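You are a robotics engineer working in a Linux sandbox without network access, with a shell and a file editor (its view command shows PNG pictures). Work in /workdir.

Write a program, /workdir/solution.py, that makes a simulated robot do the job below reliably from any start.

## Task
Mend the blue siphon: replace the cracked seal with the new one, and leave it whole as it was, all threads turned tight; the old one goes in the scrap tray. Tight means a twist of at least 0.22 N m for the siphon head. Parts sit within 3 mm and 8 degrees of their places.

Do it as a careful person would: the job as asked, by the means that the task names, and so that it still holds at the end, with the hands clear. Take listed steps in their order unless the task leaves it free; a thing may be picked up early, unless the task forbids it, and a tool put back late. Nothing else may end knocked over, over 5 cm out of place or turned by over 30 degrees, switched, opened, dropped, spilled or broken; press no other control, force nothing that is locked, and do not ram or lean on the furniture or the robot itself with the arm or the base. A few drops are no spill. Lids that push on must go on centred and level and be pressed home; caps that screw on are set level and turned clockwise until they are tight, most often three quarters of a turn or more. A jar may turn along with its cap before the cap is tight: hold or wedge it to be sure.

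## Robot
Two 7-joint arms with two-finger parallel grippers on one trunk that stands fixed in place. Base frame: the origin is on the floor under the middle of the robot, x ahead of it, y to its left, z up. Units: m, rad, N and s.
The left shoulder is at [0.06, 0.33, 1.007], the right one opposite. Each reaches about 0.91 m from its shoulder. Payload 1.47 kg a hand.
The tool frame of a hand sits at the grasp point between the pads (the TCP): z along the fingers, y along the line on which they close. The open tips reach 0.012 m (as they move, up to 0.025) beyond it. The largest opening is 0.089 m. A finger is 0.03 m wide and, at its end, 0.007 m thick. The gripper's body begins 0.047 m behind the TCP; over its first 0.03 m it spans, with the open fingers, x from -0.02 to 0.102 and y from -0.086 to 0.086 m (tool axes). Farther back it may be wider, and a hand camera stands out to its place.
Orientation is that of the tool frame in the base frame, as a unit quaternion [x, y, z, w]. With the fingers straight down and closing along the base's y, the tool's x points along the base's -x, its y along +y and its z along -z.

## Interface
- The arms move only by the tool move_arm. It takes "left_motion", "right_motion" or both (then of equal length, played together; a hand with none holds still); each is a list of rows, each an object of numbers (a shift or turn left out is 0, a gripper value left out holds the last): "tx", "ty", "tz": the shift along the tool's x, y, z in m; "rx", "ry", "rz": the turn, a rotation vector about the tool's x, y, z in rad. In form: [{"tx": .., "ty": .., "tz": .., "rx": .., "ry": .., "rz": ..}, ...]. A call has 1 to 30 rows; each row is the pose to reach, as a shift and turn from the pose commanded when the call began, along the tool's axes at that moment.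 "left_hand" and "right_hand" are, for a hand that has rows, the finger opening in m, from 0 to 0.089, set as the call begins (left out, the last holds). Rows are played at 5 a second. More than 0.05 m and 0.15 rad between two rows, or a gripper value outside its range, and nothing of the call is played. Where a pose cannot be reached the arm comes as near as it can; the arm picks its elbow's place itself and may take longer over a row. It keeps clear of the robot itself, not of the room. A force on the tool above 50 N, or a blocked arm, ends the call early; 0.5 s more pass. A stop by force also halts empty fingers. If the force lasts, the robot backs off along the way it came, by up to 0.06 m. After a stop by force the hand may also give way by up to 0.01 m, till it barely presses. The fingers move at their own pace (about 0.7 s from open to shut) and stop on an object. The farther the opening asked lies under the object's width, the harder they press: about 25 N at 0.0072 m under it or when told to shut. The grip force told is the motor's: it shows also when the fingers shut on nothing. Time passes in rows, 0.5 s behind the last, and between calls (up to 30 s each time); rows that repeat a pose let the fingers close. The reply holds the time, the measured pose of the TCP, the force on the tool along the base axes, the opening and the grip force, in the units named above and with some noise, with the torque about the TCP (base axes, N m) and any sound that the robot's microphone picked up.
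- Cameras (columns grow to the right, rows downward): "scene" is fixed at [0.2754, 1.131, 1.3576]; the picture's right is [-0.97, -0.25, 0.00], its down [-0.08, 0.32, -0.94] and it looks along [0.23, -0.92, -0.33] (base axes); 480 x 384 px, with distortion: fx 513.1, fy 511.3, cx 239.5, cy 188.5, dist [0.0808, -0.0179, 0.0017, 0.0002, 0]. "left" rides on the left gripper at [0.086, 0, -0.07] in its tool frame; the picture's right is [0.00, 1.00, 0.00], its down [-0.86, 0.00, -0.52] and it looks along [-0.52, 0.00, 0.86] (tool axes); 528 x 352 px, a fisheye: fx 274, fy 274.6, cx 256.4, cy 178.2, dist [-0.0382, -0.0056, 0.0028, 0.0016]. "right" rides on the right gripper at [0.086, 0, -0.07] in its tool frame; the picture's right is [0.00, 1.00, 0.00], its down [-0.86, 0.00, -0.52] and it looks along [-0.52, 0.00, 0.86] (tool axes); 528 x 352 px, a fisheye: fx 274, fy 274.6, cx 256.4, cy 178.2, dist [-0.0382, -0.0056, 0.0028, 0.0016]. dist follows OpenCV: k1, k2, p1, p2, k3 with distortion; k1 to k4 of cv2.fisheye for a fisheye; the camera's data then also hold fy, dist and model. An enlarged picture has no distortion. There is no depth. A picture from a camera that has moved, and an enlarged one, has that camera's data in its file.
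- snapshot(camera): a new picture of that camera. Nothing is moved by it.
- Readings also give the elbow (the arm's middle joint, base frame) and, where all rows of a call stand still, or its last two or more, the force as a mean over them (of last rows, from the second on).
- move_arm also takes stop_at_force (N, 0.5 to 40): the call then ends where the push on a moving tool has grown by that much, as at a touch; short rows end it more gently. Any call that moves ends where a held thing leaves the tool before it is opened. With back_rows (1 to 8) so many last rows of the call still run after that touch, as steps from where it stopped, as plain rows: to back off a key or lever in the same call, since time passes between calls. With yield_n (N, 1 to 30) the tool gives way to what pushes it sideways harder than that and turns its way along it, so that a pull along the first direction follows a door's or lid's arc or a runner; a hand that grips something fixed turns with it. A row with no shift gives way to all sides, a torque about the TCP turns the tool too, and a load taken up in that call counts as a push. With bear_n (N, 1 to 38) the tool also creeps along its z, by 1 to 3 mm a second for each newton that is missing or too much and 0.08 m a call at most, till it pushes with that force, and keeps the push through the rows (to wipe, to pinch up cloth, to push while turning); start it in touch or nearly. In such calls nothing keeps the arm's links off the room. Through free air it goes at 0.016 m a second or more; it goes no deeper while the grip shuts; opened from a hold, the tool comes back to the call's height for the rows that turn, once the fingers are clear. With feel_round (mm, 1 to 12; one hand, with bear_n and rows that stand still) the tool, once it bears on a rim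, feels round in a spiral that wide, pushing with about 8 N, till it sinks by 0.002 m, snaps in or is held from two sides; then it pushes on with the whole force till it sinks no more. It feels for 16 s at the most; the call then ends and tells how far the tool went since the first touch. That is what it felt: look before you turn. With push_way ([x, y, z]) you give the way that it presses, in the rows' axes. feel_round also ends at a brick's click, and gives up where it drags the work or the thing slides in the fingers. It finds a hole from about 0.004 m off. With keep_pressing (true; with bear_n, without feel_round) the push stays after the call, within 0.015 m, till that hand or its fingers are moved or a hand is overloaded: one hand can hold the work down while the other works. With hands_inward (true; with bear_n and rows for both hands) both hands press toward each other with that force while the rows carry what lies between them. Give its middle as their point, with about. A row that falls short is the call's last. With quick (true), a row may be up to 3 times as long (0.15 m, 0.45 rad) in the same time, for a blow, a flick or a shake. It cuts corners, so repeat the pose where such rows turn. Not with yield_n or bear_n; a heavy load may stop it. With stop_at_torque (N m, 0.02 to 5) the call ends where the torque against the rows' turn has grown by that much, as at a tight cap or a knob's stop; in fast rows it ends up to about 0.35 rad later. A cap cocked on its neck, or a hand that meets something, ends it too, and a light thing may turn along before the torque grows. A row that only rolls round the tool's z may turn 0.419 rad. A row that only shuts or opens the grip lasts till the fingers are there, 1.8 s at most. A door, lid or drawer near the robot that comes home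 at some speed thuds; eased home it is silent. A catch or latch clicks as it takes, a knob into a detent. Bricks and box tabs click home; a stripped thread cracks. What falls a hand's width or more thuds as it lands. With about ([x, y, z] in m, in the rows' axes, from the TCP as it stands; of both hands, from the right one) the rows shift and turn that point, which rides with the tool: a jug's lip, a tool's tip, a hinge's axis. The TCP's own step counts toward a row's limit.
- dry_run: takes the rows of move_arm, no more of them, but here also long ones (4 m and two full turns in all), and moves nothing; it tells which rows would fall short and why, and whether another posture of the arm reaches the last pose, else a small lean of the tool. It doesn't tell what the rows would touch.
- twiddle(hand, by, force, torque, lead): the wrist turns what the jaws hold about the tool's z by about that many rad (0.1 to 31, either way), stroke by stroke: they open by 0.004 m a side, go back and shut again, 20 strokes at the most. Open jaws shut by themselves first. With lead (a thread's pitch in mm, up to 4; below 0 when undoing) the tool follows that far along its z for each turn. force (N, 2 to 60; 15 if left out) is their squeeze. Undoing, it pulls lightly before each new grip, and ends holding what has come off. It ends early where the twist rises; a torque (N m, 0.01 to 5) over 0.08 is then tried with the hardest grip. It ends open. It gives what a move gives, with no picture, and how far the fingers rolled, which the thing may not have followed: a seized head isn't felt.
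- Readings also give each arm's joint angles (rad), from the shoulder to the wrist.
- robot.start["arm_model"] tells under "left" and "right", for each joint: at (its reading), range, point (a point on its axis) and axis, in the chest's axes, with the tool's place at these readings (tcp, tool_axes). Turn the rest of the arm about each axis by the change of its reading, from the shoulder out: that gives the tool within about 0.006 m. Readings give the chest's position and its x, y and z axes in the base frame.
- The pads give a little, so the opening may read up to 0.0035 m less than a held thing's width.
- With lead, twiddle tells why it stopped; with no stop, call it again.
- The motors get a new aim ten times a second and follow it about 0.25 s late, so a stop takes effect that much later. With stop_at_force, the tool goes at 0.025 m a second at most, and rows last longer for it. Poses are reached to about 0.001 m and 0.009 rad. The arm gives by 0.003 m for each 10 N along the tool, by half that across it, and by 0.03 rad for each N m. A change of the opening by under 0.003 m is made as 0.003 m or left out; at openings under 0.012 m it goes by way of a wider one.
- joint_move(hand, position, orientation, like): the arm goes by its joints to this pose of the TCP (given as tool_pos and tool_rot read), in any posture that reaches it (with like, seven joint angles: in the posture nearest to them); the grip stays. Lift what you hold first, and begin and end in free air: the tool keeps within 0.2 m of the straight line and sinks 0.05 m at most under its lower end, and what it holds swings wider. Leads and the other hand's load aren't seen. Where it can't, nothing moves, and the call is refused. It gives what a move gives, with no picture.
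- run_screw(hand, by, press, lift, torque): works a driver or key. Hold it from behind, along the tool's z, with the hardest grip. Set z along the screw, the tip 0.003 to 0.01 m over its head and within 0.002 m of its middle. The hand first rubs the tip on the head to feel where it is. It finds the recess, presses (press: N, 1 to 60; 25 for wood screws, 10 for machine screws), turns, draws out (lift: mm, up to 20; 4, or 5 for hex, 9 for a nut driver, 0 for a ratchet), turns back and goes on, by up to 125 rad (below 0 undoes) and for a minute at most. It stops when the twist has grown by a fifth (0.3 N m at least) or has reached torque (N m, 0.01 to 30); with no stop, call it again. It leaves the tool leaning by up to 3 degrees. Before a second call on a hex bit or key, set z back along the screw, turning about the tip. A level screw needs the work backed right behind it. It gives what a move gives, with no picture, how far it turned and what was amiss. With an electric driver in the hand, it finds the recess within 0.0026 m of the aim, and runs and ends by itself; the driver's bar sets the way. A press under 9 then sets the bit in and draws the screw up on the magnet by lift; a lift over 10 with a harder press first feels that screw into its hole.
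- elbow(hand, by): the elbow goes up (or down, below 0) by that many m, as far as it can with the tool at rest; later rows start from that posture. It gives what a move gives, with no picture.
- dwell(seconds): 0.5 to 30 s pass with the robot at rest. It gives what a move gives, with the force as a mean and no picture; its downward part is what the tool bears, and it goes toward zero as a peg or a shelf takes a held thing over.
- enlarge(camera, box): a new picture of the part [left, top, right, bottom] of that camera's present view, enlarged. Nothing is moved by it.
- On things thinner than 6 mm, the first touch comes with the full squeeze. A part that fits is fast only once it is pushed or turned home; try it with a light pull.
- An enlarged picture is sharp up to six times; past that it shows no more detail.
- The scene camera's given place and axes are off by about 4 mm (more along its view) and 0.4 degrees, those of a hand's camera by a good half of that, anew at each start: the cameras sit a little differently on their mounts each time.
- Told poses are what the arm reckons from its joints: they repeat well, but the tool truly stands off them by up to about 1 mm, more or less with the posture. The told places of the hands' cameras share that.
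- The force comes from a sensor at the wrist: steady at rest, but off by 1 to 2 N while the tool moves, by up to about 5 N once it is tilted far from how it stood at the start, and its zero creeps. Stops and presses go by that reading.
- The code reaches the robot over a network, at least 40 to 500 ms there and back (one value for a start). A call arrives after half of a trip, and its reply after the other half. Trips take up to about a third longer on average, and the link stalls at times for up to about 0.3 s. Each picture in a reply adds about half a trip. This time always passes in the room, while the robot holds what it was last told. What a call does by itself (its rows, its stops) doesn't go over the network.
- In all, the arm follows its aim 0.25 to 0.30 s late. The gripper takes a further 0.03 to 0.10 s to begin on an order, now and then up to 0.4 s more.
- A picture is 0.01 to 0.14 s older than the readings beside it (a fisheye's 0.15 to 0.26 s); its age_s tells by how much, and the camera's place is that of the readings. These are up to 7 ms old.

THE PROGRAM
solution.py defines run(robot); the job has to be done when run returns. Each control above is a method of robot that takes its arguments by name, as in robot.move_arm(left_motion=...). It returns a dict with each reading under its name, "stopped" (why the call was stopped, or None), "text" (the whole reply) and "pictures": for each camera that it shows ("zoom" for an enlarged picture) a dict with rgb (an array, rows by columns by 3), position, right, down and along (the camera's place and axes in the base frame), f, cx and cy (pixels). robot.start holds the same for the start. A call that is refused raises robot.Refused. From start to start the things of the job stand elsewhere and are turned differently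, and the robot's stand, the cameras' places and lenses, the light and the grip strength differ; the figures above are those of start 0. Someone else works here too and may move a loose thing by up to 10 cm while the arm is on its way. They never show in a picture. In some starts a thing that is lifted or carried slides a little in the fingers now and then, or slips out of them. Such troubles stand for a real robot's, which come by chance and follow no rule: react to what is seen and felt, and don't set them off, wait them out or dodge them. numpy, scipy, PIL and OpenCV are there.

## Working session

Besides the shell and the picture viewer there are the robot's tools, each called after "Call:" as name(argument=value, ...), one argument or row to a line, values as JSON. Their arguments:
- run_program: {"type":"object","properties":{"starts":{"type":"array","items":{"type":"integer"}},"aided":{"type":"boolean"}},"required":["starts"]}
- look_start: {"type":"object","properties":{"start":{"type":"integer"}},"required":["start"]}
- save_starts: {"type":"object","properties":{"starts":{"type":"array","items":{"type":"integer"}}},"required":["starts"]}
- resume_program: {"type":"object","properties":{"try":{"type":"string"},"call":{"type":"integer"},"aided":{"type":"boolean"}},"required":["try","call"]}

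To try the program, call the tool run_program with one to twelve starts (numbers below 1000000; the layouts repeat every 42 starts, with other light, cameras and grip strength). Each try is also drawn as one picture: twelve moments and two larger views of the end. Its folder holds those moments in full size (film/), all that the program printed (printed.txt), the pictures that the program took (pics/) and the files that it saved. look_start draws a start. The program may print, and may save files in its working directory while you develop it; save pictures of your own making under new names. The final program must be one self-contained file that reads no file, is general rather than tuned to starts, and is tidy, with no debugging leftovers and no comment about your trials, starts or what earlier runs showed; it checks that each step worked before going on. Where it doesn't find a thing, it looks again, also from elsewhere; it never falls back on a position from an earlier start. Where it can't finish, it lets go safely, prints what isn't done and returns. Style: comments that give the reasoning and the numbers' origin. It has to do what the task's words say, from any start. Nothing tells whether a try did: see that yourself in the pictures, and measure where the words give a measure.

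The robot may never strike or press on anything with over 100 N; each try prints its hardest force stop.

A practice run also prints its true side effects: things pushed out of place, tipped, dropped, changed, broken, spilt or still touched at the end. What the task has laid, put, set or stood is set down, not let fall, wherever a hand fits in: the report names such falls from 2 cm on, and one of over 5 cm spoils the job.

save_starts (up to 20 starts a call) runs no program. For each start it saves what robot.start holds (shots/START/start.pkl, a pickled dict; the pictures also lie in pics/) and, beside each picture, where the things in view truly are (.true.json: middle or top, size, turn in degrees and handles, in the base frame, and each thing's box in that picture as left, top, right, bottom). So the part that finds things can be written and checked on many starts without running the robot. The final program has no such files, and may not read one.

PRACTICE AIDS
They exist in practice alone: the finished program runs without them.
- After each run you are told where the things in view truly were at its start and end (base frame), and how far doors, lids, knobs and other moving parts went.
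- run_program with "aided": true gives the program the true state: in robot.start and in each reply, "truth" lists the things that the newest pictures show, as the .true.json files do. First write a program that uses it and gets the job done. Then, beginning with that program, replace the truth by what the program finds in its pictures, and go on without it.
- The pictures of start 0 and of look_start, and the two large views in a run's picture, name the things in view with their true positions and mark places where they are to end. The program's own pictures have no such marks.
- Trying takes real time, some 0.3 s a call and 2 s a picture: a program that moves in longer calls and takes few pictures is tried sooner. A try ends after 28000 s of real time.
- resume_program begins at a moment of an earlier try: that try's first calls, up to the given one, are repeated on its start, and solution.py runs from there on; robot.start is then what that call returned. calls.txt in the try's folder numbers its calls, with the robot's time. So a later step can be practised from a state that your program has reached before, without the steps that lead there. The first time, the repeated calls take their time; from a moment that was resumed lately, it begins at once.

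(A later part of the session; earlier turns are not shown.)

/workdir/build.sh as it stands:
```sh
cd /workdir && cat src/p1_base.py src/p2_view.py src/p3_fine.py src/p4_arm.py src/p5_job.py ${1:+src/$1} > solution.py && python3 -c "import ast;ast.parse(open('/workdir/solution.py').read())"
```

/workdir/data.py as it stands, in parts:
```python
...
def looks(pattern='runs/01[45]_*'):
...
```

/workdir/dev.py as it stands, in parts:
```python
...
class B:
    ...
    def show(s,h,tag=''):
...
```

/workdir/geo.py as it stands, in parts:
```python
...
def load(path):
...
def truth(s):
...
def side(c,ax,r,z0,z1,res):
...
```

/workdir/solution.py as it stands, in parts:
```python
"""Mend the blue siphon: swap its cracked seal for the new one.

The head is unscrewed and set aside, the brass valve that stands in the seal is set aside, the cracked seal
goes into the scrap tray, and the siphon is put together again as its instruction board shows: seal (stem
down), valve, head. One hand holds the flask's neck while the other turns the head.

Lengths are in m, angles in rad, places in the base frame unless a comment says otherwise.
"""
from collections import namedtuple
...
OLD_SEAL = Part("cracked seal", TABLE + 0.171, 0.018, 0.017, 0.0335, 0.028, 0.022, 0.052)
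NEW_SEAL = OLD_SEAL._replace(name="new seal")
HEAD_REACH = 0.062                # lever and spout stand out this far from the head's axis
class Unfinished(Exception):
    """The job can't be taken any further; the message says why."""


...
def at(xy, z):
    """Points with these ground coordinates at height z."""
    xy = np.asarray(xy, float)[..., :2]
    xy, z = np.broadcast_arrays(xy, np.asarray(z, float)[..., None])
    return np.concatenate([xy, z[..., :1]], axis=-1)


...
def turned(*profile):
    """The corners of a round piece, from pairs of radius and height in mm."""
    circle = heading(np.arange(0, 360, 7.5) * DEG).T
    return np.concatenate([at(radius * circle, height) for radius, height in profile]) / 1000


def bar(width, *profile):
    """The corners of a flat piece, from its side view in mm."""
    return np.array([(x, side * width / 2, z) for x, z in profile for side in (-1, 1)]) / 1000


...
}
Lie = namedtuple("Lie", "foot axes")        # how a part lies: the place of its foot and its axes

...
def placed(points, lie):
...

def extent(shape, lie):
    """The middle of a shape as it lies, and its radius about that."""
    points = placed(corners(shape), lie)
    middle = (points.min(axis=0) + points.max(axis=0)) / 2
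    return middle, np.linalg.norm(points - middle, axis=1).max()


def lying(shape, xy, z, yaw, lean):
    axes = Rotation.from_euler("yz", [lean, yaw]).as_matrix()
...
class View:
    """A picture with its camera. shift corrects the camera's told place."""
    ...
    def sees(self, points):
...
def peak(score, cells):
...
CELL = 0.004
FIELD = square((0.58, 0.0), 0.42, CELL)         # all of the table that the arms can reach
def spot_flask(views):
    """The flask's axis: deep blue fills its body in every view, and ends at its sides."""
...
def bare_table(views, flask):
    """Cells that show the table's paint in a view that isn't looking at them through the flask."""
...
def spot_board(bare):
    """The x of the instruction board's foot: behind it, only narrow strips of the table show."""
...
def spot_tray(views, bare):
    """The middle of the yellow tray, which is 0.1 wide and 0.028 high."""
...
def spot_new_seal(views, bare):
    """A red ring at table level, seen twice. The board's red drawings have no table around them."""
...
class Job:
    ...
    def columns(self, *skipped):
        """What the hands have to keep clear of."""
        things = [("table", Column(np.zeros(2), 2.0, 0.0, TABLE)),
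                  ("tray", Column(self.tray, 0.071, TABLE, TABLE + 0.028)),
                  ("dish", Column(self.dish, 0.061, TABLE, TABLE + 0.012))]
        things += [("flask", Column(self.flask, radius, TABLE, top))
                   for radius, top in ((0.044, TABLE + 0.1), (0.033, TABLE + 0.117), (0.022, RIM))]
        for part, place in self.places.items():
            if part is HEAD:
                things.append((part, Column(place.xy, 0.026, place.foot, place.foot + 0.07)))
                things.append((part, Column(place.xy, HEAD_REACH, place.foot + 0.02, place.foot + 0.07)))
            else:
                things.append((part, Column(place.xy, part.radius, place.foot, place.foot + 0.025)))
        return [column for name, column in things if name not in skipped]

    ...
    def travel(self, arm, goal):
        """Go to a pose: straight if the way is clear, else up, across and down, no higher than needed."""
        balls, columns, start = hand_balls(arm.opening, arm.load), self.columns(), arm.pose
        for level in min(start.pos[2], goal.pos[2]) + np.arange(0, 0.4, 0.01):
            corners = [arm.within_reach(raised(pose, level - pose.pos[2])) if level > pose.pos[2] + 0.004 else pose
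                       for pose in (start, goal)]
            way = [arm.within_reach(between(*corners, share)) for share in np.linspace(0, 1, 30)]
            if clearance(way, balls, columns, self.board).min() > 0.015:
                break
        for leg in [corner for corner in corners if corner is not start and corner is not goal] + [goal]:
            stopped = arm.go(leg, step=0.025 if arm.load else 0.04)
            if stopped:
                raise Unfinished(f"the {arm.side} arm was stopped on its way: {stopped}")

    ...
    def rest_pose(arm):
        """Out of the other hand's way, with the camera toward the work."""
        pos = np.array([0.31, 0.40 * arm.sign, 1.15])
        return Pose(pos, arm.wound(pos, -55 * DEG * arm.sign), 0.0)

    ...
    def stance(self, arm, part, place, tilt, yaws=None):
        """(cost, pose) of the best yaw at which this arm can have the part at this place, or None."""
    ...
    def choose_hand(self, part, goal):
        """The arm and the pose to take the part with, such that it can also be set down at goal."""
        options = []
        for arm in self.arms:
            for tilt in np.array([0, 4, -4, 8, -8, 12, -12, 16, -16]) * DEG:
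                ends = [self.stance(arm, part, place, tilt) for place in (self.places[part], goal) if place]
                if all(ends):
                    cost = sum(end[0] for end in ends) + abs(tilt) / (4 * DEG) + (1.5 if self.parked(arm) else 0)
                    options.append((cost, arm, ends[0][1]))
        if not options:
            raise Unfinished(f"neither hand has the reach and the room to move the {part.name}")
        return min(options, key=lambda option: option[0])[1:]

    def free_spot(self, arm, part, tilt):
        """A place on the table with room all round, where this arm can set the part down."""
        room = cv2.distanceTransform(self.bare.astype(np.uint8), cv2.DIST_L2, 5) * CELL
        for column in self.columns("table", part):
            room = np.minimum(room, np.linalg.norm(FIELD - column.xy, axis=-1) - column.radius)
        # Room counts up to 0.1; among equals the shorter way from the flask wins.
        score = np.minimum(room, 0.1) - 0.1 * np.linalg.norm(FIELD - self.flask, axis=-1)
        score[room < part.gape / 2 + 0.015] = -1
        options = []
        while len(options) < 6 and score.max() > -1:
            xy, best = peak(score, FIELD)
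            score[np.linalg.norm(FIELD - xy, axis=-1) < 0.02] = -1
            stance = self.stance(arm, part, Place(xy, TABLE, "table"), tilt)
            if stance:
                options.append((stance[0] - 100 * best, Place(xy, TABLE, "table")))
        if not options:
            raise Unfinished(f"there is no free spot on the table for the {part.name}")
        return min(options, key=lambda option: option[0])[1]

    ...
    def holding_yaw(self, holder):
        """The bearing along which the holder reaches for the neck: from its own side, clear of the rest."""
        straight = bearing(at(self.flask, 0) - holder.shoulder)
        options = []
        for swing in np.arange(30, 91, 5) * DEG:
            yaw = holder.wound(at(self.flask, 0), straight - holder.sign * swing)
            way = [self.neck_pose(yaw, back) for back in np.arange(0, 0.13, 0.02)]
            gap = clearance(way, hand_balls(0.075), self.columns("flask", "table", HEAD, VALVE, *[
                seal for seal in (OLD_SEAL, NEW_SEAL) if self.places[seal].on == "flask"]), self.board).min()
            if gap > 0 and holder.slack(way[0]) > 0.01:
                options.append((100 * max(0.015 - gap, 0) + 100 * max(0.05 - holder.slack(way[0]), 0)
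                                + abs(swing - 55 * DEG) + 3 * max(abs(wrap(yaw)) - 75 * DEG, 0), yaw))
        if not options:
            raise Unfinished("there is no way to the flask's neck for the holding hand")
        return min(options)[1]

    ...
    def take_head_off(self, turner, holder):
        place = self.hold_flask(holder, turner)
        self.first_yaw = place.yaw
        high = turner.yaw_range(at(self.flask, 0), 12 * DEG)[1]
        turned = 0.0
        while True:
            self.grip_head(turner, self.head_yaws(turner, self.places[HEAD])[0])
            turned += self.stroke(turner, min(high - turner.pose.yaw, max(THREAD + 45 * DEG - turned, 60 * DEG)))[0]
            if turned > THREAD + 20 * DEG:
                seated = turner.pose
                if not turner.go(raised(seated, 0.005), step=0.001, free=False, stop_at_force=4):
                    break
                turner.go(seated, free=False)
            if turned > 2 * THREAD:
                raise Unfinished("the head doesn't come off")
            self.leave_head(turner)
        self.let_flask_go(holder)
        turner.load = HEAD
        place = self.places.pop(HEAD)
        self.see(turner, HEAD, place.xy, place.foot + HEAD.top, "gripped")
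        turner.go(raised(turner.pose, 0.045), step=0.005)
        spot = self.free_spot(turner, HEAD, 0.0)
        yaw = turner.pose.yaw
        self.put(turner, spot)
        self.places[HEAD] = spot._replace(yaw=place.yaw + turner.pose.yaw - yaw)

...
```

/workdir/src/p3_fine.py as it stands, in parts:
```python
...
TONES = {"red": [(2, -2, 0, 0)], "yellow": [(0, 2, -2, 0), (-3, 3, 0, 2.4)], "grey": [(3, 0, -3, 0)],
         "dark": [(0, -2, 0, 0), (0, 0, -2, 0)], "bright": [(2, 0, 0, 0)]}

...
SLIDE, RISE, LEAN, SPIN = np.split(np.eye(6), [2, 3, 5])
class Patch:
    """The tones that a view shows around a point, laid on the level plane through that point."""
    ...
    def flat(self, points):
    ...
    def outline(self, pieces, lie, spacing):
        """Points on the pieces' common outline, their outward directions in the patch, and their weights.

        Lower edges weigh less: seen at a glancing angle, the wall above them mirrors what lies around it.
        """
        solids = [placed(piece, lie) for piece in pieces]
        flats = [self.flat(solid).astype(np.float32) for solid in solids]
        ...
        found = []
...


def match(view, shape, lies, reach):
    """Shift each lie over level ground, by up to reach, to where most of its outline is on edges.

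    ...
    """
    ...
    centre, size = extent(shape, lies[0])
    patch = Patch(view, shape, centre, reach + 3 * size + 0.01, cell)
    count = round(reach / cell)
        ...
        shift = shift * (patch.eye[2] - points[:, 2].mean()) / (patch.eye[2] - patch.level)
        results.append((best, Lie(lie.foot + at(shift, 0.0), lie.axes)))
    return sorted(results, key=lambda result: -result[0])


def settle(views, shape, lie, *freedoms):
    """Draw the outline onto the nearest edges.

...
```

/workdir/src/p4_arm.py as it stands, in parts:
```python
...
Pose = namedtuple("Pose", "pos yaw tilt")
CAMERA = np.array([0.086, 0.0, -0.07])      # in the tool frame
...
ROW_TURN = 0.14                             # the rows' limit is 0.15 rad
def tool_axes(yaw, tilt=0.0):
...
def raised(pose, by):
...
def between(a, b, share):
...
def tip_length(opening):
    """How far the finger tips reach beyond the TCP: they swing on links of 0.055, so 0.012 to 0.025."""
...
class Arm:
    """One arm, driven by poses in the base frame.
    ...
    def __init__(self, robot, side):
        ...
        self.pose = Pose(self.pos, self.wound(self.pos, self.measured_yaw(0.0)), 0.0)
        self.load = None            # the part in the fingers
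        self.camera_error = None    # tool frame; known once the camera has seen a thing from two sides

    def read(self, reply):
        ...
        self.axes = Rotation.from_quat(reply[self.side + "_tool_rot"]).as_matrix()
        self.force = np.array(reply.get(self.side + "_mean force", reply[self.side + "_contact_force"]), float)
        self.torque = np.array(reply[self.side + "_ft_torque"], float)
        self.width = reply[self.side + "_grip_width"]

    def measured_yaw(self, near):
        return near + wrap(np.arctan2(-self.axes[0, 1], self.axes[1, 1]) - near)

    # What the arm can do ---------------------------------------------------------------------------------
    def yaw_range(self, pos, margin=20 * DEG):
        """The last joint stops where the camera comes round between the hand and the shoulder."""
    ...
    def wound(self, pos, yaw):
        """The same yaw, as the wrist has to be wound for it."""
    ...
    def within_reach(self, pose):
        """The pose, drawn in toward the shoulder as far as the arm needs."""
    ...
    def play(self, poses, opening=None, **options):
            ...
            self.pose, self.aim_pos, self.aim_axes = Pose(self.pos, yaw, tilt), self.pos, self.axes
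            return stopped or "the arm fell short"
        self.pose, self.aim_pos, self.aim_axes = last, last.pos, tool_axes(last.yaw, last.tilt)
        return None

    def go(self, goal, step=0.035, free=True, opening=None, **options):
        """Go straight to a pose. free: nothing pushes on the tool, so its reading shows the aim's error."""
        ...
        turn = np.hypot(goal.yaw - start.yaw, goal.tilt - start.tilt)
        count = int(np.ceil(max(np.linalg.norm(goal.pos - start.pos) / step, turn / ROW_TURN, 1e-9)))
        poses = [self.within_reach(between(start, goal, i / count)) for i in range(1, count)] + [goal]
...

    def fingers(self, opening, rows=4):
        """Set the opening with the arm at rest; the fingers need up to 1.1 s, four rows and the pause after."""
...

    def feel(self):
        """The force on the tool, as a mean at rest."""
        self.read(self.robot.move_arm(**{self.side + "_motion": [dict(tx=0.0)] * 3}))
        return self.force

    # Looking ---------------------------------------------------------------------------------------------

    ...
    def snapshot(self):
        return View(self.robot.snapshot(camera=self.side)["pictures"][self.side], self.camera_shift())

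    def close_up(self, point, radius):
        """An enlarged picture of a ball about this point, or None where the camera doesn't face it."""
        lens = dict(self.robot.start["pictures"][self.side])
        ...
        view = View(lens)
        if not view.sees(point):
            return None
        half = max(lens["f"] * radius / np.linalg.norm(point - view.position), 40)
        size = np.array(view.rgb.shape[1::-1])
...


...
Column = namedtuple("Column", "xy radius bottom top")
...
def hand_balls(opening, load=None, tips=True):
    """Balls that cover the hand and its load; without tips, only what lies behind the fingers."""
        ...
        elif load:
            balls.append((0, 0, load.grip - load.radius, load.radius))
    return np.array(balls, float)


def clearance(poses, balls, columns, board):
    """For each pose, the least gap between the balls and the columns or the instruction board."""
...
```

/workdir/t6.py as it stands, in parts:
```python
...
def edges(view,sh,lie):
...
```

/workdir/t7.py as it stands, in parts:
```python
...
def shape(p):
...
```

```bash
cd /workdir && mkdir -p old && cp src/*.py old/ && cat > src/p1_base.py <<'EOF'
"""Mend the blue siphon: swap its cracked seal for the new one.

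The head is unscrewed and set aside, the brass valve that stands in the seal is set aside, the cracked seal
goes into the scrap tray, and the siphon is put together again as its instruction board shows: seal (stem
down), valve, head. One hand holds the flask's neck while the other turns the head.

Lengths are in m, angles in rad, places in the base frame unless a comment says otherwise.
"""
from collections import namedtuple
from dataclasses import dataclass, replace

import cv2
import numpy as np
from scipy.spatial.transform import Rotation

DEG = np.pi / 180
UP = np.array([0.0, 0.0, 1.0])


class Unfinished(Exception):
    """The job can't be taken any further; the message says why."""


class Dropped(Exception):
    """A part has slipped out of the fingers."""


def wrap(angle):
    return (angle + np.pi) % (2 * np.pi) - np.pi


def heading(angle):
    return np.array([np.cos(angle), np.sin(angle)])


def bearing(vector):
    return np.arctan2(vector[1], vector[0])


def yaw_of(axes):
    """The turn about the vertical of a frame whose y axis is about level."""
    return np.arctan2(-axes[0, 1], axes[1, 1])


def at(xy, z):
    """Points with these ground coordinates at height z."""
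    xy = np.asarray(xy, float)[..., :2]
    xy, z = np.broadcast_arrays(xy, np.asarray(z, float)[..., None])
    return np.concatenate([xy, z[..., :1]], axis=-1)


def apart(a, b):
    return float(np.hypot(a[0] - b[0], a[1] - b[1]))


# ---------------------------------------------------------------------------------------------------------
# The things. Their sizes are measured on enlarged pictures of them; their places are always looked up.
# ---------------------------------------------------------------------------------------------------------
TABLE = 0.74                      # height of the table top
LINER = TABLE + 0.004             # and of the floors of the dish and the tray
FLASK_RADIUS = 0.042
NECK_GRIP = TABLE + 0.145         # the neck is bare from 0.126 to 0.163 up, and a finger is 0.03 wide
NECK_WIDTH = 0.042
HEAD_REACH = 0.062                # lever and spout stand out this far from the head's axis
PITCH = 0.003                     # of the head's thread
THREAD = 1074 * DEG               # from where the thread starts to where the head is tight
LOOSE = PITCH * THREAD / (2 * np.pi)        # so it stands this much higher on the thread's start


def turned(*profile):
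    """The corners of a round piece, from pairs of radius and height in mm."""
    circle = heading(np.arange(0, 360, 7.5) * DEG).T
    return np.concatenate([at(radius * circle, height) for radius, height in profile]) / 1000


def bar(width, *profile):
    """The corners of a flat piece, from its side view in mm."""
    return np.array([(x, side * width / 2, z) for x, z in profile for side in (-1, 1)]) / 1000


@dataclass(eq=False)
class Thing:
    """Heights count from the thing's foot, except seat. The head's x axis points along its spout."""
    name: str
    shape: dict             # convex pieces, listed under the tone that sets them off from their surroundings
    radius: float
    top: float              # height of the edge by which it is located
    face: dict = None       # all that shows of it from above, where that isn't its shape
    yaws: tuple = (0,)      # the turns (degrees) at which it looks different
    leans: tuple = ()       # the leans (degrees) at which to look for it when it doesn't stand upright
    seat: float = 0.0       # height of its foot when it is home in the flask
    band: float = 0.0       # the height at which it is gripped
    width: float = 0.0      # what the opening reads on it
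    squeeze: float = 0.0    # the opening asked to hold it: 0.007 under its width gives the full force
    gape: float = 0.0       # the opening on the way down

    def corners(self):
        return np.concatenate([piece for pieces in self.shape.values() for piece in pieces] + [np.zeros((1, 3))])


HEAD = Thing("head", {"red": [bar(13.6, (1.7, 70.4), (-51.3, 63.9), (-51, 59.5), (3.5, 65.3)),
                              bar(13.6, (-51.3, 63.9), (-56.8, 53.9), (-55.5, 51.6), (-51, 59.5))],
                      "grey": [turned((24.3, 20), (24.3, 49), (23.4, 54), (22.3, 58), (19.5, 61), (10, 65))]},
             radius=0.026, top=0.052, yaws=range(0, 360, 10), leans=(-30, -15, 15, 30),
             seat=TABLE + 0.163, band=0.0235, width=0.0486, squeeze=0.038, gape=0.076)
VALVE = Thing("valve", {"yellow": [turned((6, 0), (6, 6)), turned((10.5, 6), (10.5, 17.7)), turned((4, 18), (4, 25))]},
              radius=0.0105, top=0.018, face={"yellow": [turned((10.35, 17), (10.35, 17.8))]}, leans=(20, 53, 90, 133),
              seat=TABLE + 0.183, band=0.012, width=0.0208, squeeze=0.012, gape=0.044)
NEW_SEAL = Thing("new seal", {"red": [turned((10.5, 0), (10.5, 7)), turned((16.8, 7), (16.8, 17.5))]},
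                 radius=0.017, top=0.018, leans=(20, 47, 90, 180),
                 seat=TABLE + 0.171, band=0.012, width=0.028, squeeze=0.022, gape=0.052)
OLD_SEAL = replace(NEW_SEAL, name="cracked seal", shape={"dark": NEW_SEAL.shape["red"]})
NECK = Thing("flask", {"bright": [turned((19.55, 14.5), (19.55, 15))]}, radius=0.02, top=0.015, seat=HEAD.seat)
TRAY = Thing("scrap tray", {"yellow": [bar(100, (-50, 27), (-50, 28), (50, 28), (50, 27))]},
             radius=0.071, top=0.028, yaws=range(0, 90, 5))


class Lie(namedtuple("Lie", "foot axes")):
    """How a thing lies: the place of its foot, and its axes."""

    def place(self, points):
        return self.foot + np.asarray(points) @ self.axes.T

    def shifted(self, by):
        return Lie(self.foot + by, self.axes)

    @property
    def upright(self):
        return self.axes[2, 2] > np.cos(8 * DEG)


def resting(thing, xy, floor, yaw=0.0, lean=0.0):
    """The lie that leans toward yaw, with the gripped band over xy and the lowest corner on the floor."""
    axes = Rotation.from_euler("yz", [lean, yaw]).as_matrix()
    return Lie(at(xy[:2] - thing.band * axes[:2, 2], floor - (thing.corners() @ axes[2]).min()), axes)


def middle(thing, lie):
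    return lie.place(thing.band * UP)


def floor_of(thing, lie):
    return lie.place(thing.corners())[:, 2].min()


EOF
python3 - <<'EOF'
s=open('/workdir/src/p3_fine.py').read()
s=s.replace('"dark": [(0, -2, 0, 0), (0, 0, -2, 0)]','"dark": [(0, 0, -2, 0), (-2, 0, 0, 1)]')
s=s.replace("solids = [placed(piece, lie) for piece in pieces]","solids = [lie.place(piece) for piece in pieces]")
s=s.replace('''def match(view, shape, lies, reach):''','''def extent(shape, lie):
    """The middle of a shape as it lies, and its radius about that."""
    points = lie.place(np.concatenate([piece for pieces in shape.values() for piece in pieces]))
    centre = (points.min(axis=0) + points.max(axis=0)) / 2
    return centre, np.linalg.norm(points - centre, axis=1).max()


def match(view, shape, lies, reach):''')
s=s.replace("results.append((best, Lie(lie.foot + at(shift, 0.0), lie.axes)))","results.append((best, lie.shifted(at(shift, 0.0))))")
s=s.replace("patch = Patch(view, shape, centre, reach + 3 * size + 0.01, cell)","patch = Patch(view, shape, centre, reach + 3 * size + 0.04, cell)")
a=s.index("def settle(")
s=s[:a]+'''def settle(view, shape, lie, *freedoms):
    """Draw the outline onto the nearest edges.

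    Returns the share of the outline that ends within 0.4 mm of an edge, and the lie.
    """
    cell, freedoms = 0.0002, np.concatenate(freedoms)
    centre, size = extent(shape, lie)
    patch = Patch(view, shape, centre, 1.3 * size + 0.012, cell)
    for reach in (0.003, 0.002, 0.001, 0.001):
        pivot = extent(shape, lie)[0]
        offsets = np.arange(-round(reach / cell) - 1, round(reach / cell) + 2)
        found = []
        for tone, pieces in shape.items():
            points, normals, weights = patch.outline(pieces, lie, 0.0006)
            pixels = patch.flat(points)
            probes = (pixels[:, None] + offsets[:, None] * normals[:, None]).astype(np.float32)
            profile = cv2.remap(patch.images[tone], probes[..., 0], probes[..., 1], cv2.INTER_LINEAR,
                                borderMode=cv2.BORDER_REPLICATE)
            fall = np.fmax(profile[:, :-2] - profile[:, 2:], 0)
            fall *= np.abs(np.arange(fall.shape[1]) - fall.argmax(axis=1)[:, None]) <= 2
            steps = fall.sum(axis=1) / 2
            misses = cell * (fall @ offsets[1:-1]) / (2 * steps + 1e-9)
            speeds = freedoms[:, None, :3] + np.cross(freedoms[:, None, 3:], points - pivot)
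            slopes = ((patch.flat(points + 1e-5 * speeds) - pixels) * normals).sum(axis=-1).T * cell / 1e-5
            found.append((slopes, misses, np.minimum(steps, 1), weights))
        slopes, misses, steps, weights = map(np.concatenate, zip(*found))
        amounts = np.zeros(len(freedoms))
        for spread in np.geomspace(reach, 0.0002, 8):        # edges of other things count less and less
            trust = np.sqrt(weights * steps / (1 + ((misses - slopes @ amounts) / spread)**2))
            amounts = np.linalg.lstsq(slopes * trust[:, None], misses * trust, rcond=1e-4)[0]
        shift, turn = np.split(amounts @ freedoms, 2)
        if np.linalg.norm(shift) > 0.015 or np.linalg.norm(turn) > 0.6:      # there is no such thing here
            return 0.0, lie
        turn = Rotation.from_rotvec(turn).as_matrix()
        lie = Lie(pivot + turn @ (lie.foot - pivot) + shift, turn @ lie.axes)
    return np.average((np.abs(misses - slopes @ amounts) < 0.0004) & (steps > 0.25), weights=weights), lie


def recognise(view, thing, guess, reach):
    """How the thing lies, if it is within reach of the guess, else None. Its height comes from its size."""
    xy, floor, face = middle(thing, guess), floor_of(thing, guess), thing.face or thing.shape
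    freedoms = [SLIDE] + [RISE] * bool(thing.leans) + [SPIN] * (len(thing.yaws) > 1)
    score, lie = match(view, face, [resting(thing, xy, floor, yaw * DEG) for yaw in thing.yaws], reach)[0]
    share, lie = settle(view, face, lie, *freedoms)
    # Nine tenths of a round part's outline lie on edges, but only seven tenths of the head's, which is partly
    # grey on grey. With a third less, the thing may have tipped.
    fits = [(share if score > 0.4 and abs(lie.foot[2] - floor) < 0.015 else 0.0, lie)]
    if thing.leans and fits[0][0] < (0.45 if thing is HEAD else 0.65):
        for lean in thing.leans:
            lies = [resting(thing, xy, floor, yaw * DEG, lean * DEG) for yaw in range(0, 360, 15)]
            for score, lie in match(view, thing.shape, lies, reach)[:4]:
                share, tipped = settle(view, thing.shape, lie, SLIDE, LEAN, *freedoms[2:])
                if score > 0.4 and not tipped.upright:
                    fits.append((share - 0.1, tipped))          # it has more ways to fit by chance
    share, lie = max(fits, key=lambda fit: fit[0])
    if share < 0.35:
        return None
    if thing is not HEAD and not lie.upright:       # a round part: let its x axis lie the way it leans
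        axis = lie.axes[:, 2]
        lie = resting(thing, middle(thing, lie), floor, bearing(axis), np.arccos(np.clip(axis[2], -1, 1)))
    return lie


def levelled(view, thing, lie, floor):
    """The lie, moved along the line of sight until its foot is at the given height."""
    ray = lie.place(thing.top * UP) - view.position
    return lie.shifted(ray * (floor - lie.foot[2]) / ray[2])


'''
open('/workdir/src/p3_fine.py','w').write(s)

s=open('/workdir/src/p4_arm.py').read()
s=s.replace('''        self.load = None            # the part in the fingers
''','''        self.load = None            # the part in the fingers
        self.grip = None            # and how it lies in the tool frame
''')
s=s.replace('''        return near + wrap(np.arctan2(-self.axes[0, 1], self.axes[1, 1]) - near)
''','''        return near + wrap(yaw_of(self.axes) - near)

    def hold(self, part, lie):
        """Note a part as gripped. The pads have drawn it to the middle between them."""
        grip = Lie(self.axes.T @ (lie.foot - self.pos), self.axes.T @ lie.axes)
        self.load, self.grip = part, grip.shifted([0, -middle(part, grip)[1], 0])

    def carried(self):
        return Lie(self.pos + self.axes @ self.grip.foot, self.axes @ self.grip.axes)
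''')
s=s.replace('''            return stopped or "the arm fell short"
        self.pose, self.aim_pos, self.aim_axes = last, last.pos, tool_axes(last.yaw, last.tilt)
        return None
''','''            stopped = stopped or "the arm fell short"
        else:
            self.pose, self.aim_pos, self.aim_axes = last, last.pos, tool_axes(last.yaw, last.tilt)
        if self.load and ("left the tool" in (stopped or "") or self.width < self.load.squeeze + 0.002):
            raise Dropped
        return stopped
''')
s=s.replace('''        """An enlarged picture of a ball about this point, or None where the camera doesn't face it."""''','''        """An enlarged picture of a ball about this point."""''')
s=s.replace('''        if not view.sees(point):
            return None
''','''        if not view.sees(point):
            return self.snapshot()
''')
s=s.replace("balls.append((0, 0, load.grip - load.radius, load.radius))","balls.append((0, 0, 0.0335 - load.radius, load.radius))")
s=s.replace('''    def feel(self):
        """The force on the tool, as a mean at rest."""
        self.read(self.robot.move_arm(**{self.side + "_motion": [dict(tx=0.0)] * 3}))
        return self.force

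''','''    def feel_round(self, radius, push):
        """Let the tool feel for an opening under its load; it stays wherever that leaves it."""
        self.read(self.robot.move_arm(**{self.side + "_motion": [dict(tx=0.0)] * 3},
                                      feel_round=1000 * radius, bear_n=push))
        self.pose, self.aim_pos, self.aim_axes = self.pose._replace(pos=self.pos), self.pos, self.axes

''')
s=s.replace('''        self.force = np.array(reply.get(self.side + "_mean force", reply[self.side + "_contact_force"]), float)
        self.torque = np.array(reply[self.side + "_ft_torque"], float)
''','''        self.force = np.array(reply[self.side + "_contact_force"], float)
''')
open('/workdir/src/p4_arm.py','w').write(s)
EOF
cat > src/p5_job.py <<'EOF'
# ---------------------------------------------------------------------------------------------------------
# The work place: where things are, and how the hands get about among them
# ---------------------------------------------------------------------------------------------------------
HOVER = 0.04            # the hand stops this far above a grip or a set-down
BITE = 0.004            # the finger tips reach this far past a part's band: 0.002 short of what it sits in
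# Where a thing lies in the tool frame when it is measured: 13 degrees off straight below the camera, which is
# as near as the picture's edge allows. A wrong height then shifts the result by under a quarter of itself.
SIGHT = np.array([0.055, 0.0, 0.065])


def grip_pose(part, lie, yaw, tilt):
    """The pose that has the part's band between the finger tips, with their lower corner clear."""
    along, band = tool_axes(yaw, tilt)[:, 2], middle(part, lie)
    tips = band + BITE * along
    lowest = band[2] - BITE
    if not lie.upright and band[2] < TABLE + 0.1:
        lowest = floor_of(part, lie) + 0.001
    tips[2] = max(tips[2], lowest + 0.015 * abs(np.sin(tilt)))      # a finger is 0.03 wide
    return Pose(tips - tip_length(part.width) * along, yaw, tilt)


class Bench:
    def __init__(self, robot):
        self.robot = robot
        self.arms = [Arm(robot, "left"), Arm(robot, "right")]
        self.lies = {}              # by thing; a part in a hand has none
        self.stack = [NECK, OLD_SEAL, VALVE, HEAD]      # what is home in the flask, from the bottom up
        self.dish = None
        self.bare = None            # the cells of FIELD where nothing stands
        self.board = None

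    @property
    def flask(self):
        return self.lies[NECK].foot[:2]

    def survey(self):
        """Find flask, tray and new seal roughly: in the first pictures, else in more from other places."""
        views = [View(picture) for picture in self.robot.start["pictures"].values()]
        for x, y in ((0.45, 0.25), (0.36, 0.33), (0.55, 0.2), None):
            pass
        for x, y in ((None, None), (0.42, 0.3), (0.33, 0.36), (0.52, 0.22)):
            if x:
                views = [View(self.robot.snapshot(camera="scene")["pictures"]["scene"])]
                for arm in self.arms:
                    pos = np.array([x, y * arm.sign, 1.22])
                    arm.go(arm.within_reach(Pose(pos, arm.wound(pos, bearing([0.7 - x, -y * arm.sign])), 0.0)))
                    views.append(arm.snapshot())
            flask = spot_flask(views)
            if flask is None:
                continue
            self.bare = bare_table(views, flask)
            tray, self.dish = spot_tray(views, self.bare), spot_new_seal(views, self.bare)
            if tray is not None and self.dish is not None:
                self.board = spot_board(self.bare)
                self.lies = {thing: resting(thing, flask, thing.seat) for thing in self.stack}
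                self.lies[TRAY] = resting(TRAY, tray, TABLE)
                self.lies[NEW_SEAL] = resting(NEW_SEAL, self.dish, LINER)
                return
        raise Unfinished("the siphon, the new seal or the scrap tray is nowhere to be seen")

    def support(self, point):
        """What a part at this point is on."""
        if point[2] > TABLE + 0.1:
            return "flask"
        if apart(point, self.lies[TRAY].foot) < 0.05:
            return "tray"
        return "dish" if apart(point, self.dish) < 0.04 else "table"

    def columns(self, *skipped):
        """What the hands have to keep clear of."""
        things = [("table", Column(np.zeros(2), 2.0, 0.0, TABLE)),
                  ("tray", Column(self.lies[TRAY].foot[:2], TRAY.radius, TABLE, TABLE + TRAY.top)),
                  ("dish", Column(self.dish, 0.061, TABLE, TABLE + 0.012))]
        things += [("flask", Column(self.flask, radius, TABLE, TABLE + top))
                   for radius, top in ((0.044, 0.1), (0.033, 0.117), (0.022, 0.178))]
        for part in (HEAD, VALVE, OLD_SEAL, NEW_SEAL):
            if part in self.lies:
                xy, heights = middle(part, self.lies[part])[:2], self.lies[part].place(part.corners())[:, 2]
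                things.append((part, Column(xy, part.radius, heights.min(), heights.max())))
                if part is HEAD:
                    things.append((part, Column(xy, HEAD_REACH, heights.min() + 0.02, heights.max())))
        return [column for name, column in things if name not in skipped]

    # Getting about ---------------------------------------------------------------------------------------

    def travel(self, arm, goal):
        """Go to a pose: straight if the way is clear, else up, across and down, no higher than needed."""
        balls, columns, start = hand_balls(arm.opening, arm.load), self.columns(), arm.pose
        for level in min(start.pos[2], goal.pos[2]) + np.arange(0, 0.4, 0.01):
            corners = [arm.within_reach(raised(pose, level - pose.pos[2])) if level > pose.pos[2] + 0.004 else pose
                       for pose in (start, goal)]
            way = [arm.within_reach(between(*corners, share)) for share in np.linspace(0, 1, 30)]
            if clearance(way, balls, columns, self.board).min() > 0.015:
                break
        for leg in [corner for corner in corners if corner is not start and corner is not goal] + [goal]:
            stopped = arm.go(leg, step=0.025 if arm.load else 0.04)
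            if stopped:
                raise Unfinished(f"the {arm.side} arm was stopped on its way: {stopped}")

    @staticmethod
    def rest_pose(arm):
        """Out of the other hand's way, with the camera toward the work."""
        pos = np.array([0.31, 0.40 * arm.sign, 1.15])
        return Pose(pos, arm.wound(pos, -55 * DEG * arm.sign), 0.0)

    def parked(self, arm):
        return apart(arm.pose.pos, self.rest_pose(arm).pos) < 0.01

    def park(self, arm):
        if not self.parked(arm):
            self.travel(arm, self.rest_pose(arm))

    def other(self, arm):
        return self.arms[arm is self.arms[0]]

    def stances(self, arm, part, lie, tilt, yaws=None):
        """Pairs of cost and pose, the best first, with which this arm can hold the part as it lies."""
        band = middle(part, lie)
        if yaws is None:
            yaws = np.arange(*arm.yaw_range(band), 10 * DEG)
        if not len(yaws):
            return []
        poses = [grip_pose(part, lie, yaw, tilt) for yaw in yaws]
        touched = [part, self.support(band), "table"] + (self.stack if self.support(band) == "flask" else [])
        gap = np.minimum(clearance(poses, hand_balls(part.gape, tips=False), self.columns(part), self.board),
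                         clearance(poses, hand_balls(part.gape, part), self.columns(*touched), self.board))
        slack = np.array([min(arm.slack(pose), arm.slack(raised(pose, HOVER))) for pose in poses])
        # A centimetre less room or reach than is comfortable weighs as much as a whole turn of the wrist.
        cost = (100 * np.maximum(0.03 - gap, 0) + 100 * np.maximum(0.02 - slack, 0)
                + np.abs(np.array(yaws) - arm.pose.yaw) / (2 * np.pi))
        return [(cost[i], poses[i]) for i in np.argsort(cost) if gap[i] > 0.003 and slack[i] > 0.006]

    # Measuring -------------------------------------------------------------------------------------------

    def look_poses(self, arm, point, yaw, radius):
        """The poses that have the point on the line of SIGHT, from as near as there is room, yaw's first."""
        balls, columns = hand_balls(arm.opening, arm.load), self.columns()
        low, high = arm.yaw_range(point, 15 * DEG)
        yaws = sorted(np.arange(low + (yaw - low) % (10 * DEG), high, 10 * DEG), key=lambda y: abs(y - yaw))
        # At SIGHT itself, the picture's edge lies 0.045 from the point.
        for distance in max(1.0, radius / 0.045) * np.array([1.0, 1.4, 1.8, 2.2]):
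            sight = CAMERA + distance * (SIGHT - CAMERA)
            poses = [Pose(point - tool_axes(y) @ sight, y, 0.0) for y in yaws]
            gaps = clearance(poses, balls, columns, self.board)
            poses = [pose for pose, gap in zip(poses, gaps) if gap > 0.012 and arm.slack(pose) > 0.006]
            if len(poses) > 4:
                break
        return poses

    def look(self, arm, thing, guess, pose):
        """From this pose: the view, and the thing's lie in it or None."""
        self.travel(arm, pose)
        view = arm.close_up(guess.place(thing.top * UP), 0.075 if thing is HEAD else thing.radius + 0.025)
        return view, recognise(view, thing, guess, 0.035 if thing is HEAD else 0.025)

    def calibrate(self, arm, thing, guess, poses):
        """Find how far the camera is off its told place, from two sides of a thing of known height."""
        pair = max(((a, b) for a in poses for b in poses),
                   key=lambda pair: abs(wrap(pair[0].yaw - pair[1].yaw)) - 0.1 * abs(pair[1].yaw - poses[0].yaw)
                   - 0.05 * abs(pair[0].yaw - arm.pose.yaw))
        axes, feet = [], []
        for pose in pair:
            lie = self.look(arm, thing, guess, pose)[1]
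            if lie is None or not lie.upright:
                return
            axes.append(arm.axes)
            feet.append(lie.foot)
        # The error turns with the hand while the thing stays: feet[i] + axes[i] @ error is the same twice.
        error = np.linalg.solve(np.vstack([(axes[0] - axes[1])[:2], axes[0][2] + axes[1][2]]),
                                np.r_[(feet[1] - feet[0])[:2], 2 * guess.foot[2] - feet[0][2] - feet[1][2]])
        if np.linalg.norm(error) < 0.012:           # any more, and the thing was moved in between
            arm.camera_error = error

    def measure(self, arm, thing, guess, yaw):
        """The thing's lie, if it is near the guess, else None."""
        for _ in range(4):
            poses = self.look_poses(arm, guess.place(thing.top * UP), yaw, thing.radius)
            if not poses:
                return None
            view, lie = self.look(arm, thing, guess, poses[0])
            if lie is None:
                return None
            floor = floor_of(thing, guess)
            # The size tells the height to about 0.001; a part that isn't home stands 0.004 or more too high.
            if lie.upright and (arm.camera_error is None or abs(lie.foot[2] - floor) < 0.003):
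                lie = levelled(view, thing, lie, floor)
            centred = apart(middle(thing, lie), middle(thing, guess)) < 0.008
            if arm.camera_error is None and lie.upright and len(poses) > 4:
                self.calibrate(arm, thing, lie, self.look_poses(arm, lie.place(thing.top * UP), yaw, thing.radius))
            elif centred:
                break
            guess = lie
        return lie

    def scan(self, arm, thing, xy, floor, yaw):
        """The likeliest lie of the thing that a wide look around xy shows, or None."""
        point = at(xy, floor + thing.top)
        poses = self.look_poses(arm, point, yaw, 0.1)
        if not poses:
            return None
        self.travel(arm, poses[0])
        view = arm.close_up(point, 0.13 + thing.radius)
        lies = [resting(thing, xy, floor, yaw * DEG) for yaw in thing.yaws]
        lies += [resting(thing, xy, floor, yaw * DEG, np.pi / 2) for yaw in range(0, 360, 30) if 90 in thing.leans]
        score, lie = match(view, thing.shape, lies, 0.12)[0]
        if score < 0.5:
            return None
        xy = middle(thing, lie)[:2]
        if floor < TABLE + 0.1 and thing.leans:
            ring = at(xy + (thing.radius + 0.009) * heading(np.arange(0, 360, 10) * DEG).T, TABLE)
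            floor = TABLE if view.share("table", ring[None]).mean() > 0.25 else LINER
        return resting(thing, xy, floor)

    def find(self, arm, thing, yaw=None):
        """Bring the thing's lie up to date. Where it has been moved or has fallen, look farther afield."""
        yaw = arm.pose.yaw if yaw is None else yaw
        last = self.lies[thing]
        lie = self.measure(arm, thing, last, yaw)
        xy, floor = middle(thing, last)[:2], floor_of(thing, last)
        # First around its place, from two sides; then on the table, in a ring of fields around that.
        fields = [(xy, floor, 0.0), (xy, floor, np.pi)]
        if thing is not NECK:
            fields += [(xy, TABLE, 0.0), (xy, TABLE, np.pi)] * bool(floor > TABLE + 0.1)
            fields += [(xy + 0.17 * heading(angle), TABLE, 0.0) for angle in np.arange(0, 360, 60) * DEG]
        for centre, floor, turn in fields:
            if lie is not None:
                break
            guess = self.scan(arm, thing, centre, floor, arm.wound(at(centre, 0), yaw + turn))
            lie = guess and self.measure(arm, thing, guess, yaw)
        if lie is None:
            raise Unfinished(f"the {thing.name} is nowhere to be seen")
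        self.lies[thing] = lie
        if thing is NEW_SEAL and abs(lie.foot[2] - LINER) < 0.001 and self.support(lie.foot) == "table":
            self.dish = lie.foot[:2]                # the dish has been moved with the seal in it
        return lie

    def find_flask(self, arm, yaw=None):
        """Measure the flask's axis by the uppermost thing that is home in it."""
        while True:
            thing = self.stack[-1]
            height = self.lies[thing].foot[2]
            lie = self.find(arm, thing, yaw)
            if thing is NECK or (lie.upright and abs(lie.foot[2] - height) < 0.006):
                break
            self.stack.pop()
        for thing in self.stack:
            self.lies[thing] = Lie(at(lie.foot, self.lies[thing].foot[2]), self.lies[thing].axes)
        self.lies[thing] = Lie(at(lie.foot, height), lie.axes)

    def free_spot(self, arm, part, tilt, yaws):
        """Where on the table this arm can set its load down with room all round."""
        room = cv2.distanceTransform(self.bare.astype(np.uint8), cv2.DIST_L2, 5) * CELL
        for column in self.columns("table"):
            room = np.minimum(room, np.linalg.norm(FIELD - column.xy, axis=-1) - column.radius)
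        # Room counts up to 0.1; among equals the shorter way from the flask wins.
        score = np.minimum(room, 0.1) - 0.1 * np.linalg.norm(FIELD - self.flask, axis=-1)
        score[room < part.gape / 2 + 0.015] = -1
        options = []
        while len(options) < 6 and score.max() > -1:
            xy, best = peak(score, FIELD)
            score[np.linalg.norm(FIELD - xy, axis=-1) < 0.02] = -1
            stances = self.stances(arm, part, resting(part, xy, TABLE), tilt, yaws(at(xy, TABLE)))
            options += [(cost - 100 * best, xy, pose.yaw) for cost, pose in stances[:1]]
        if not options:
            raise Unfinished(f"there is no free spot on the table for the {part.name}")
        return min(options, key=lambda option: option[0])[1:]


# ---------------------------------------------------------------------------------------------------------
# The job
# ---------------------------------------------------------------------------------------------------------
def righting_tilt(axis):
    """The hand's tilt at which a part stands upright whose axis in the tool frame is this."""
    return np.arctan2(axis[0], -axis[2])


def table_tilt(tilt):
    """The nearest tilt at which the camera (below -25 degrees) and the wrist (over 55) stay off the table."""
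    return np.clip(tilt, -25 * DEG, 55 * DEG)


class Job(Bench):
    def __init__(self, robot):
        super().__init__(robot)
        self.turner = self.holder = None
        self.holding = False        # the holder is at the flask
        self.first_yaw = None       # of the head, as it was found
        self.undone = 0.0           # how far the head is turned back from tight

    # Taking ----------------------------------------------------------------------------------------------

    @staticmethod
    def grip_yaws(arm, part, lie):
        """The yaws at which the fingers close across a lying part, or between lever and spout; None for any."""
        if lie.upright and part is not HEAD:
            return None
        low, high = arm.yaw_range(lie.foot, 12 * DEG)
        return np.arange(low + (yaw_of(lie.axes) - low) % np.pi, high, np.pi)

    def choose_hand(self, part, goal):
        """The arm and the pose to take the part with, such that it can also be set down at its goal."""
        lie = self.lies[part]
        target = {"flask": resting(part, self.flask, part.seat), "tray": resting(part, self.lies[TRAY].foot, LINER)}
        tilts = (0, 4, -4, 8, -8, 12, -12, 16, -16) if lie.upright else (0, 12, -12, 20, -20, 25, -25)
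        options = []
        for arm in self.arms:
            for tilt in np.array(tilts) * DEG:
                ends = self.stances(arm, part, target[goal], tilt)[:1] if goal in target else [(0.0, None)]
                for cost, pose in self.stances(arm, part, lie, tilt, self.grip_yaws(arm, part, lie))[:2] * len(ends):
                    cost += ends[0][0] + abs(tilt) / (4 * DEG) + 1.5 * self.parked(arm)
                    if goal == "table":     # any lean that the hand can't take out may topple the part again
                        wanted = righting_tilt(tool_axes(pose.yaw, tilt).T @ lie.axes[:, 2])
                        cost += abs(wanted - table_tilt(wanted)) / DEG
                    options.append((cost, arm, pose))
        if not options:
            raise Unfinished(f"neither hand has the reach and the room to move the {part.name}")
        return min(options, key=lambda option: option[0])[1:]

    @staticmethod
    def close_on(arm, part, pose):
        """From above, go down round the part and grip it. Where that fails, go back up."""
        hover = arm.pose
        # A stop at force takes effect 0.25 s late, so the rows are short.
        if not (arm.go(raised(pose, HOVER / 2), step=0.005, stop_at_force=6)
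                or arm.go(pose, step=0.005, stop_at_force=6)):
            arm.fingers(part.squeeze)
            if abs(arm.width - part.width) < 0.005:
                return True
            arm.fingers(part.gape)
        arm.go(hover, step=0.01)
        return False

    def take(self, arm, part, pose):
        """Measure the part and lift it, with about this pose. False if it isn't as it was thought to be."""
        self.park(self.other(arm))
        if arm.opening != part.gape:
            arm.fingers(part.gape)
        before = self.lies[part]
        if part in self.stack:
            self.find_flask(arm, pose.yaw)
        else:
            self.find(arm, part, pose.yaw)
        lie = self.lies[part]
        yaw = pose.yaw
        if part is HEAD or not lie.upright:
            yaw += wrap(yaw_of(lie.axes) - yaw_of(before.axes))
        if apart(lie.foot, before.foot) > 0.02 or lie.upright != before.upright or abs(yaw - pose.yaw) > 10 * DEG:
            return False
        pose = grip_pose(part, lie, yaw, pose.tilt)
        self.travel(arm, raised(pose, HOVER + (0.02 if part is HEAD else 0.0)))
        # It may have been moved while the hand was on its way.
        score, seen = match(arm.close_up(middle(part, lie), part.radius + 0.03), part.shape, [lie], 0.015)[0]
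        if score < 0.4 or apart(seen.foot, lie.foot) > 0.006 or not self.close_on(arm, part, pose):
            return False
        self.lift(arm, part)
        return True

    def lift(self, arm, part):
        """Draw the gripped part straight up, slowly for as long as it is inside another."""
        arm.hold(part, self.lies.pop(part))
        if part in self.stack:
            self.stack.remove(part)
        start = arm.pose
        arm.go(raised(start, 0.012), step=0.003, free=False)
        arm.go(raised(start, HOVER + 0.005), step=0.01)

    def sag(self, arm):
        """See how far the load has slid down in the fingers, and allow for it from now on."""
        part, lie = arm.load, arm.carried()
        view = arm.close_up(middle(part, lie), part.radius + (0.045 if part is HEAD else 0.02))
        score, seen = match(view, part.shape, [lie.shifted(-UP * drop) for drop in np.arange(0, 0.025, 0.002)], 0)[0]
        share, seen = settle(view, part.shape, seen, RISE)
        drop = lie.foot[2] - seen.foot[2]
        if score < 0.3 or drop < 0.0015:        # less than that is within the error of this slanting view
            return 0.0
        arm.hold(part, seen)
        return drop

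    def recover(self):
        """After a slip: get the hands clear, and find out where and how the part has come to lie."""
        arm = next(arm for arm in self.arms if arm.load)
        part, xy = arm.load, middle(arm.load, arm.carried())[:2]
        arm.load = None
        arm.go(raised(arm.pose, 0.05), step=0.01)
        arm.fingers(part.gape)
        floor = {"table": TABLE}.get(self.support(at(xy, TABLE)), LINER)
        if apart(xy, self.flask) < 0.03:
            floor = part.seat + (LOOSE if part is HEAD else 0.0)
        self.lies[part] = resting(part, xy, floor)
        self.let_flask_go()
        self.find(arm, part)

    # Setting down ----------------------------------------------------------------------------------------

    @staticmethod
    def set_pose(arm, xy, floor, yaw, tilt):
        """The pose that has the load's band over xy and its lowest corner on the floor."""
        axes = tool_axes(yaw, tilt)
        lie = Lie(axes @ arm.grip.foot, axes @ arm.grip.axes)
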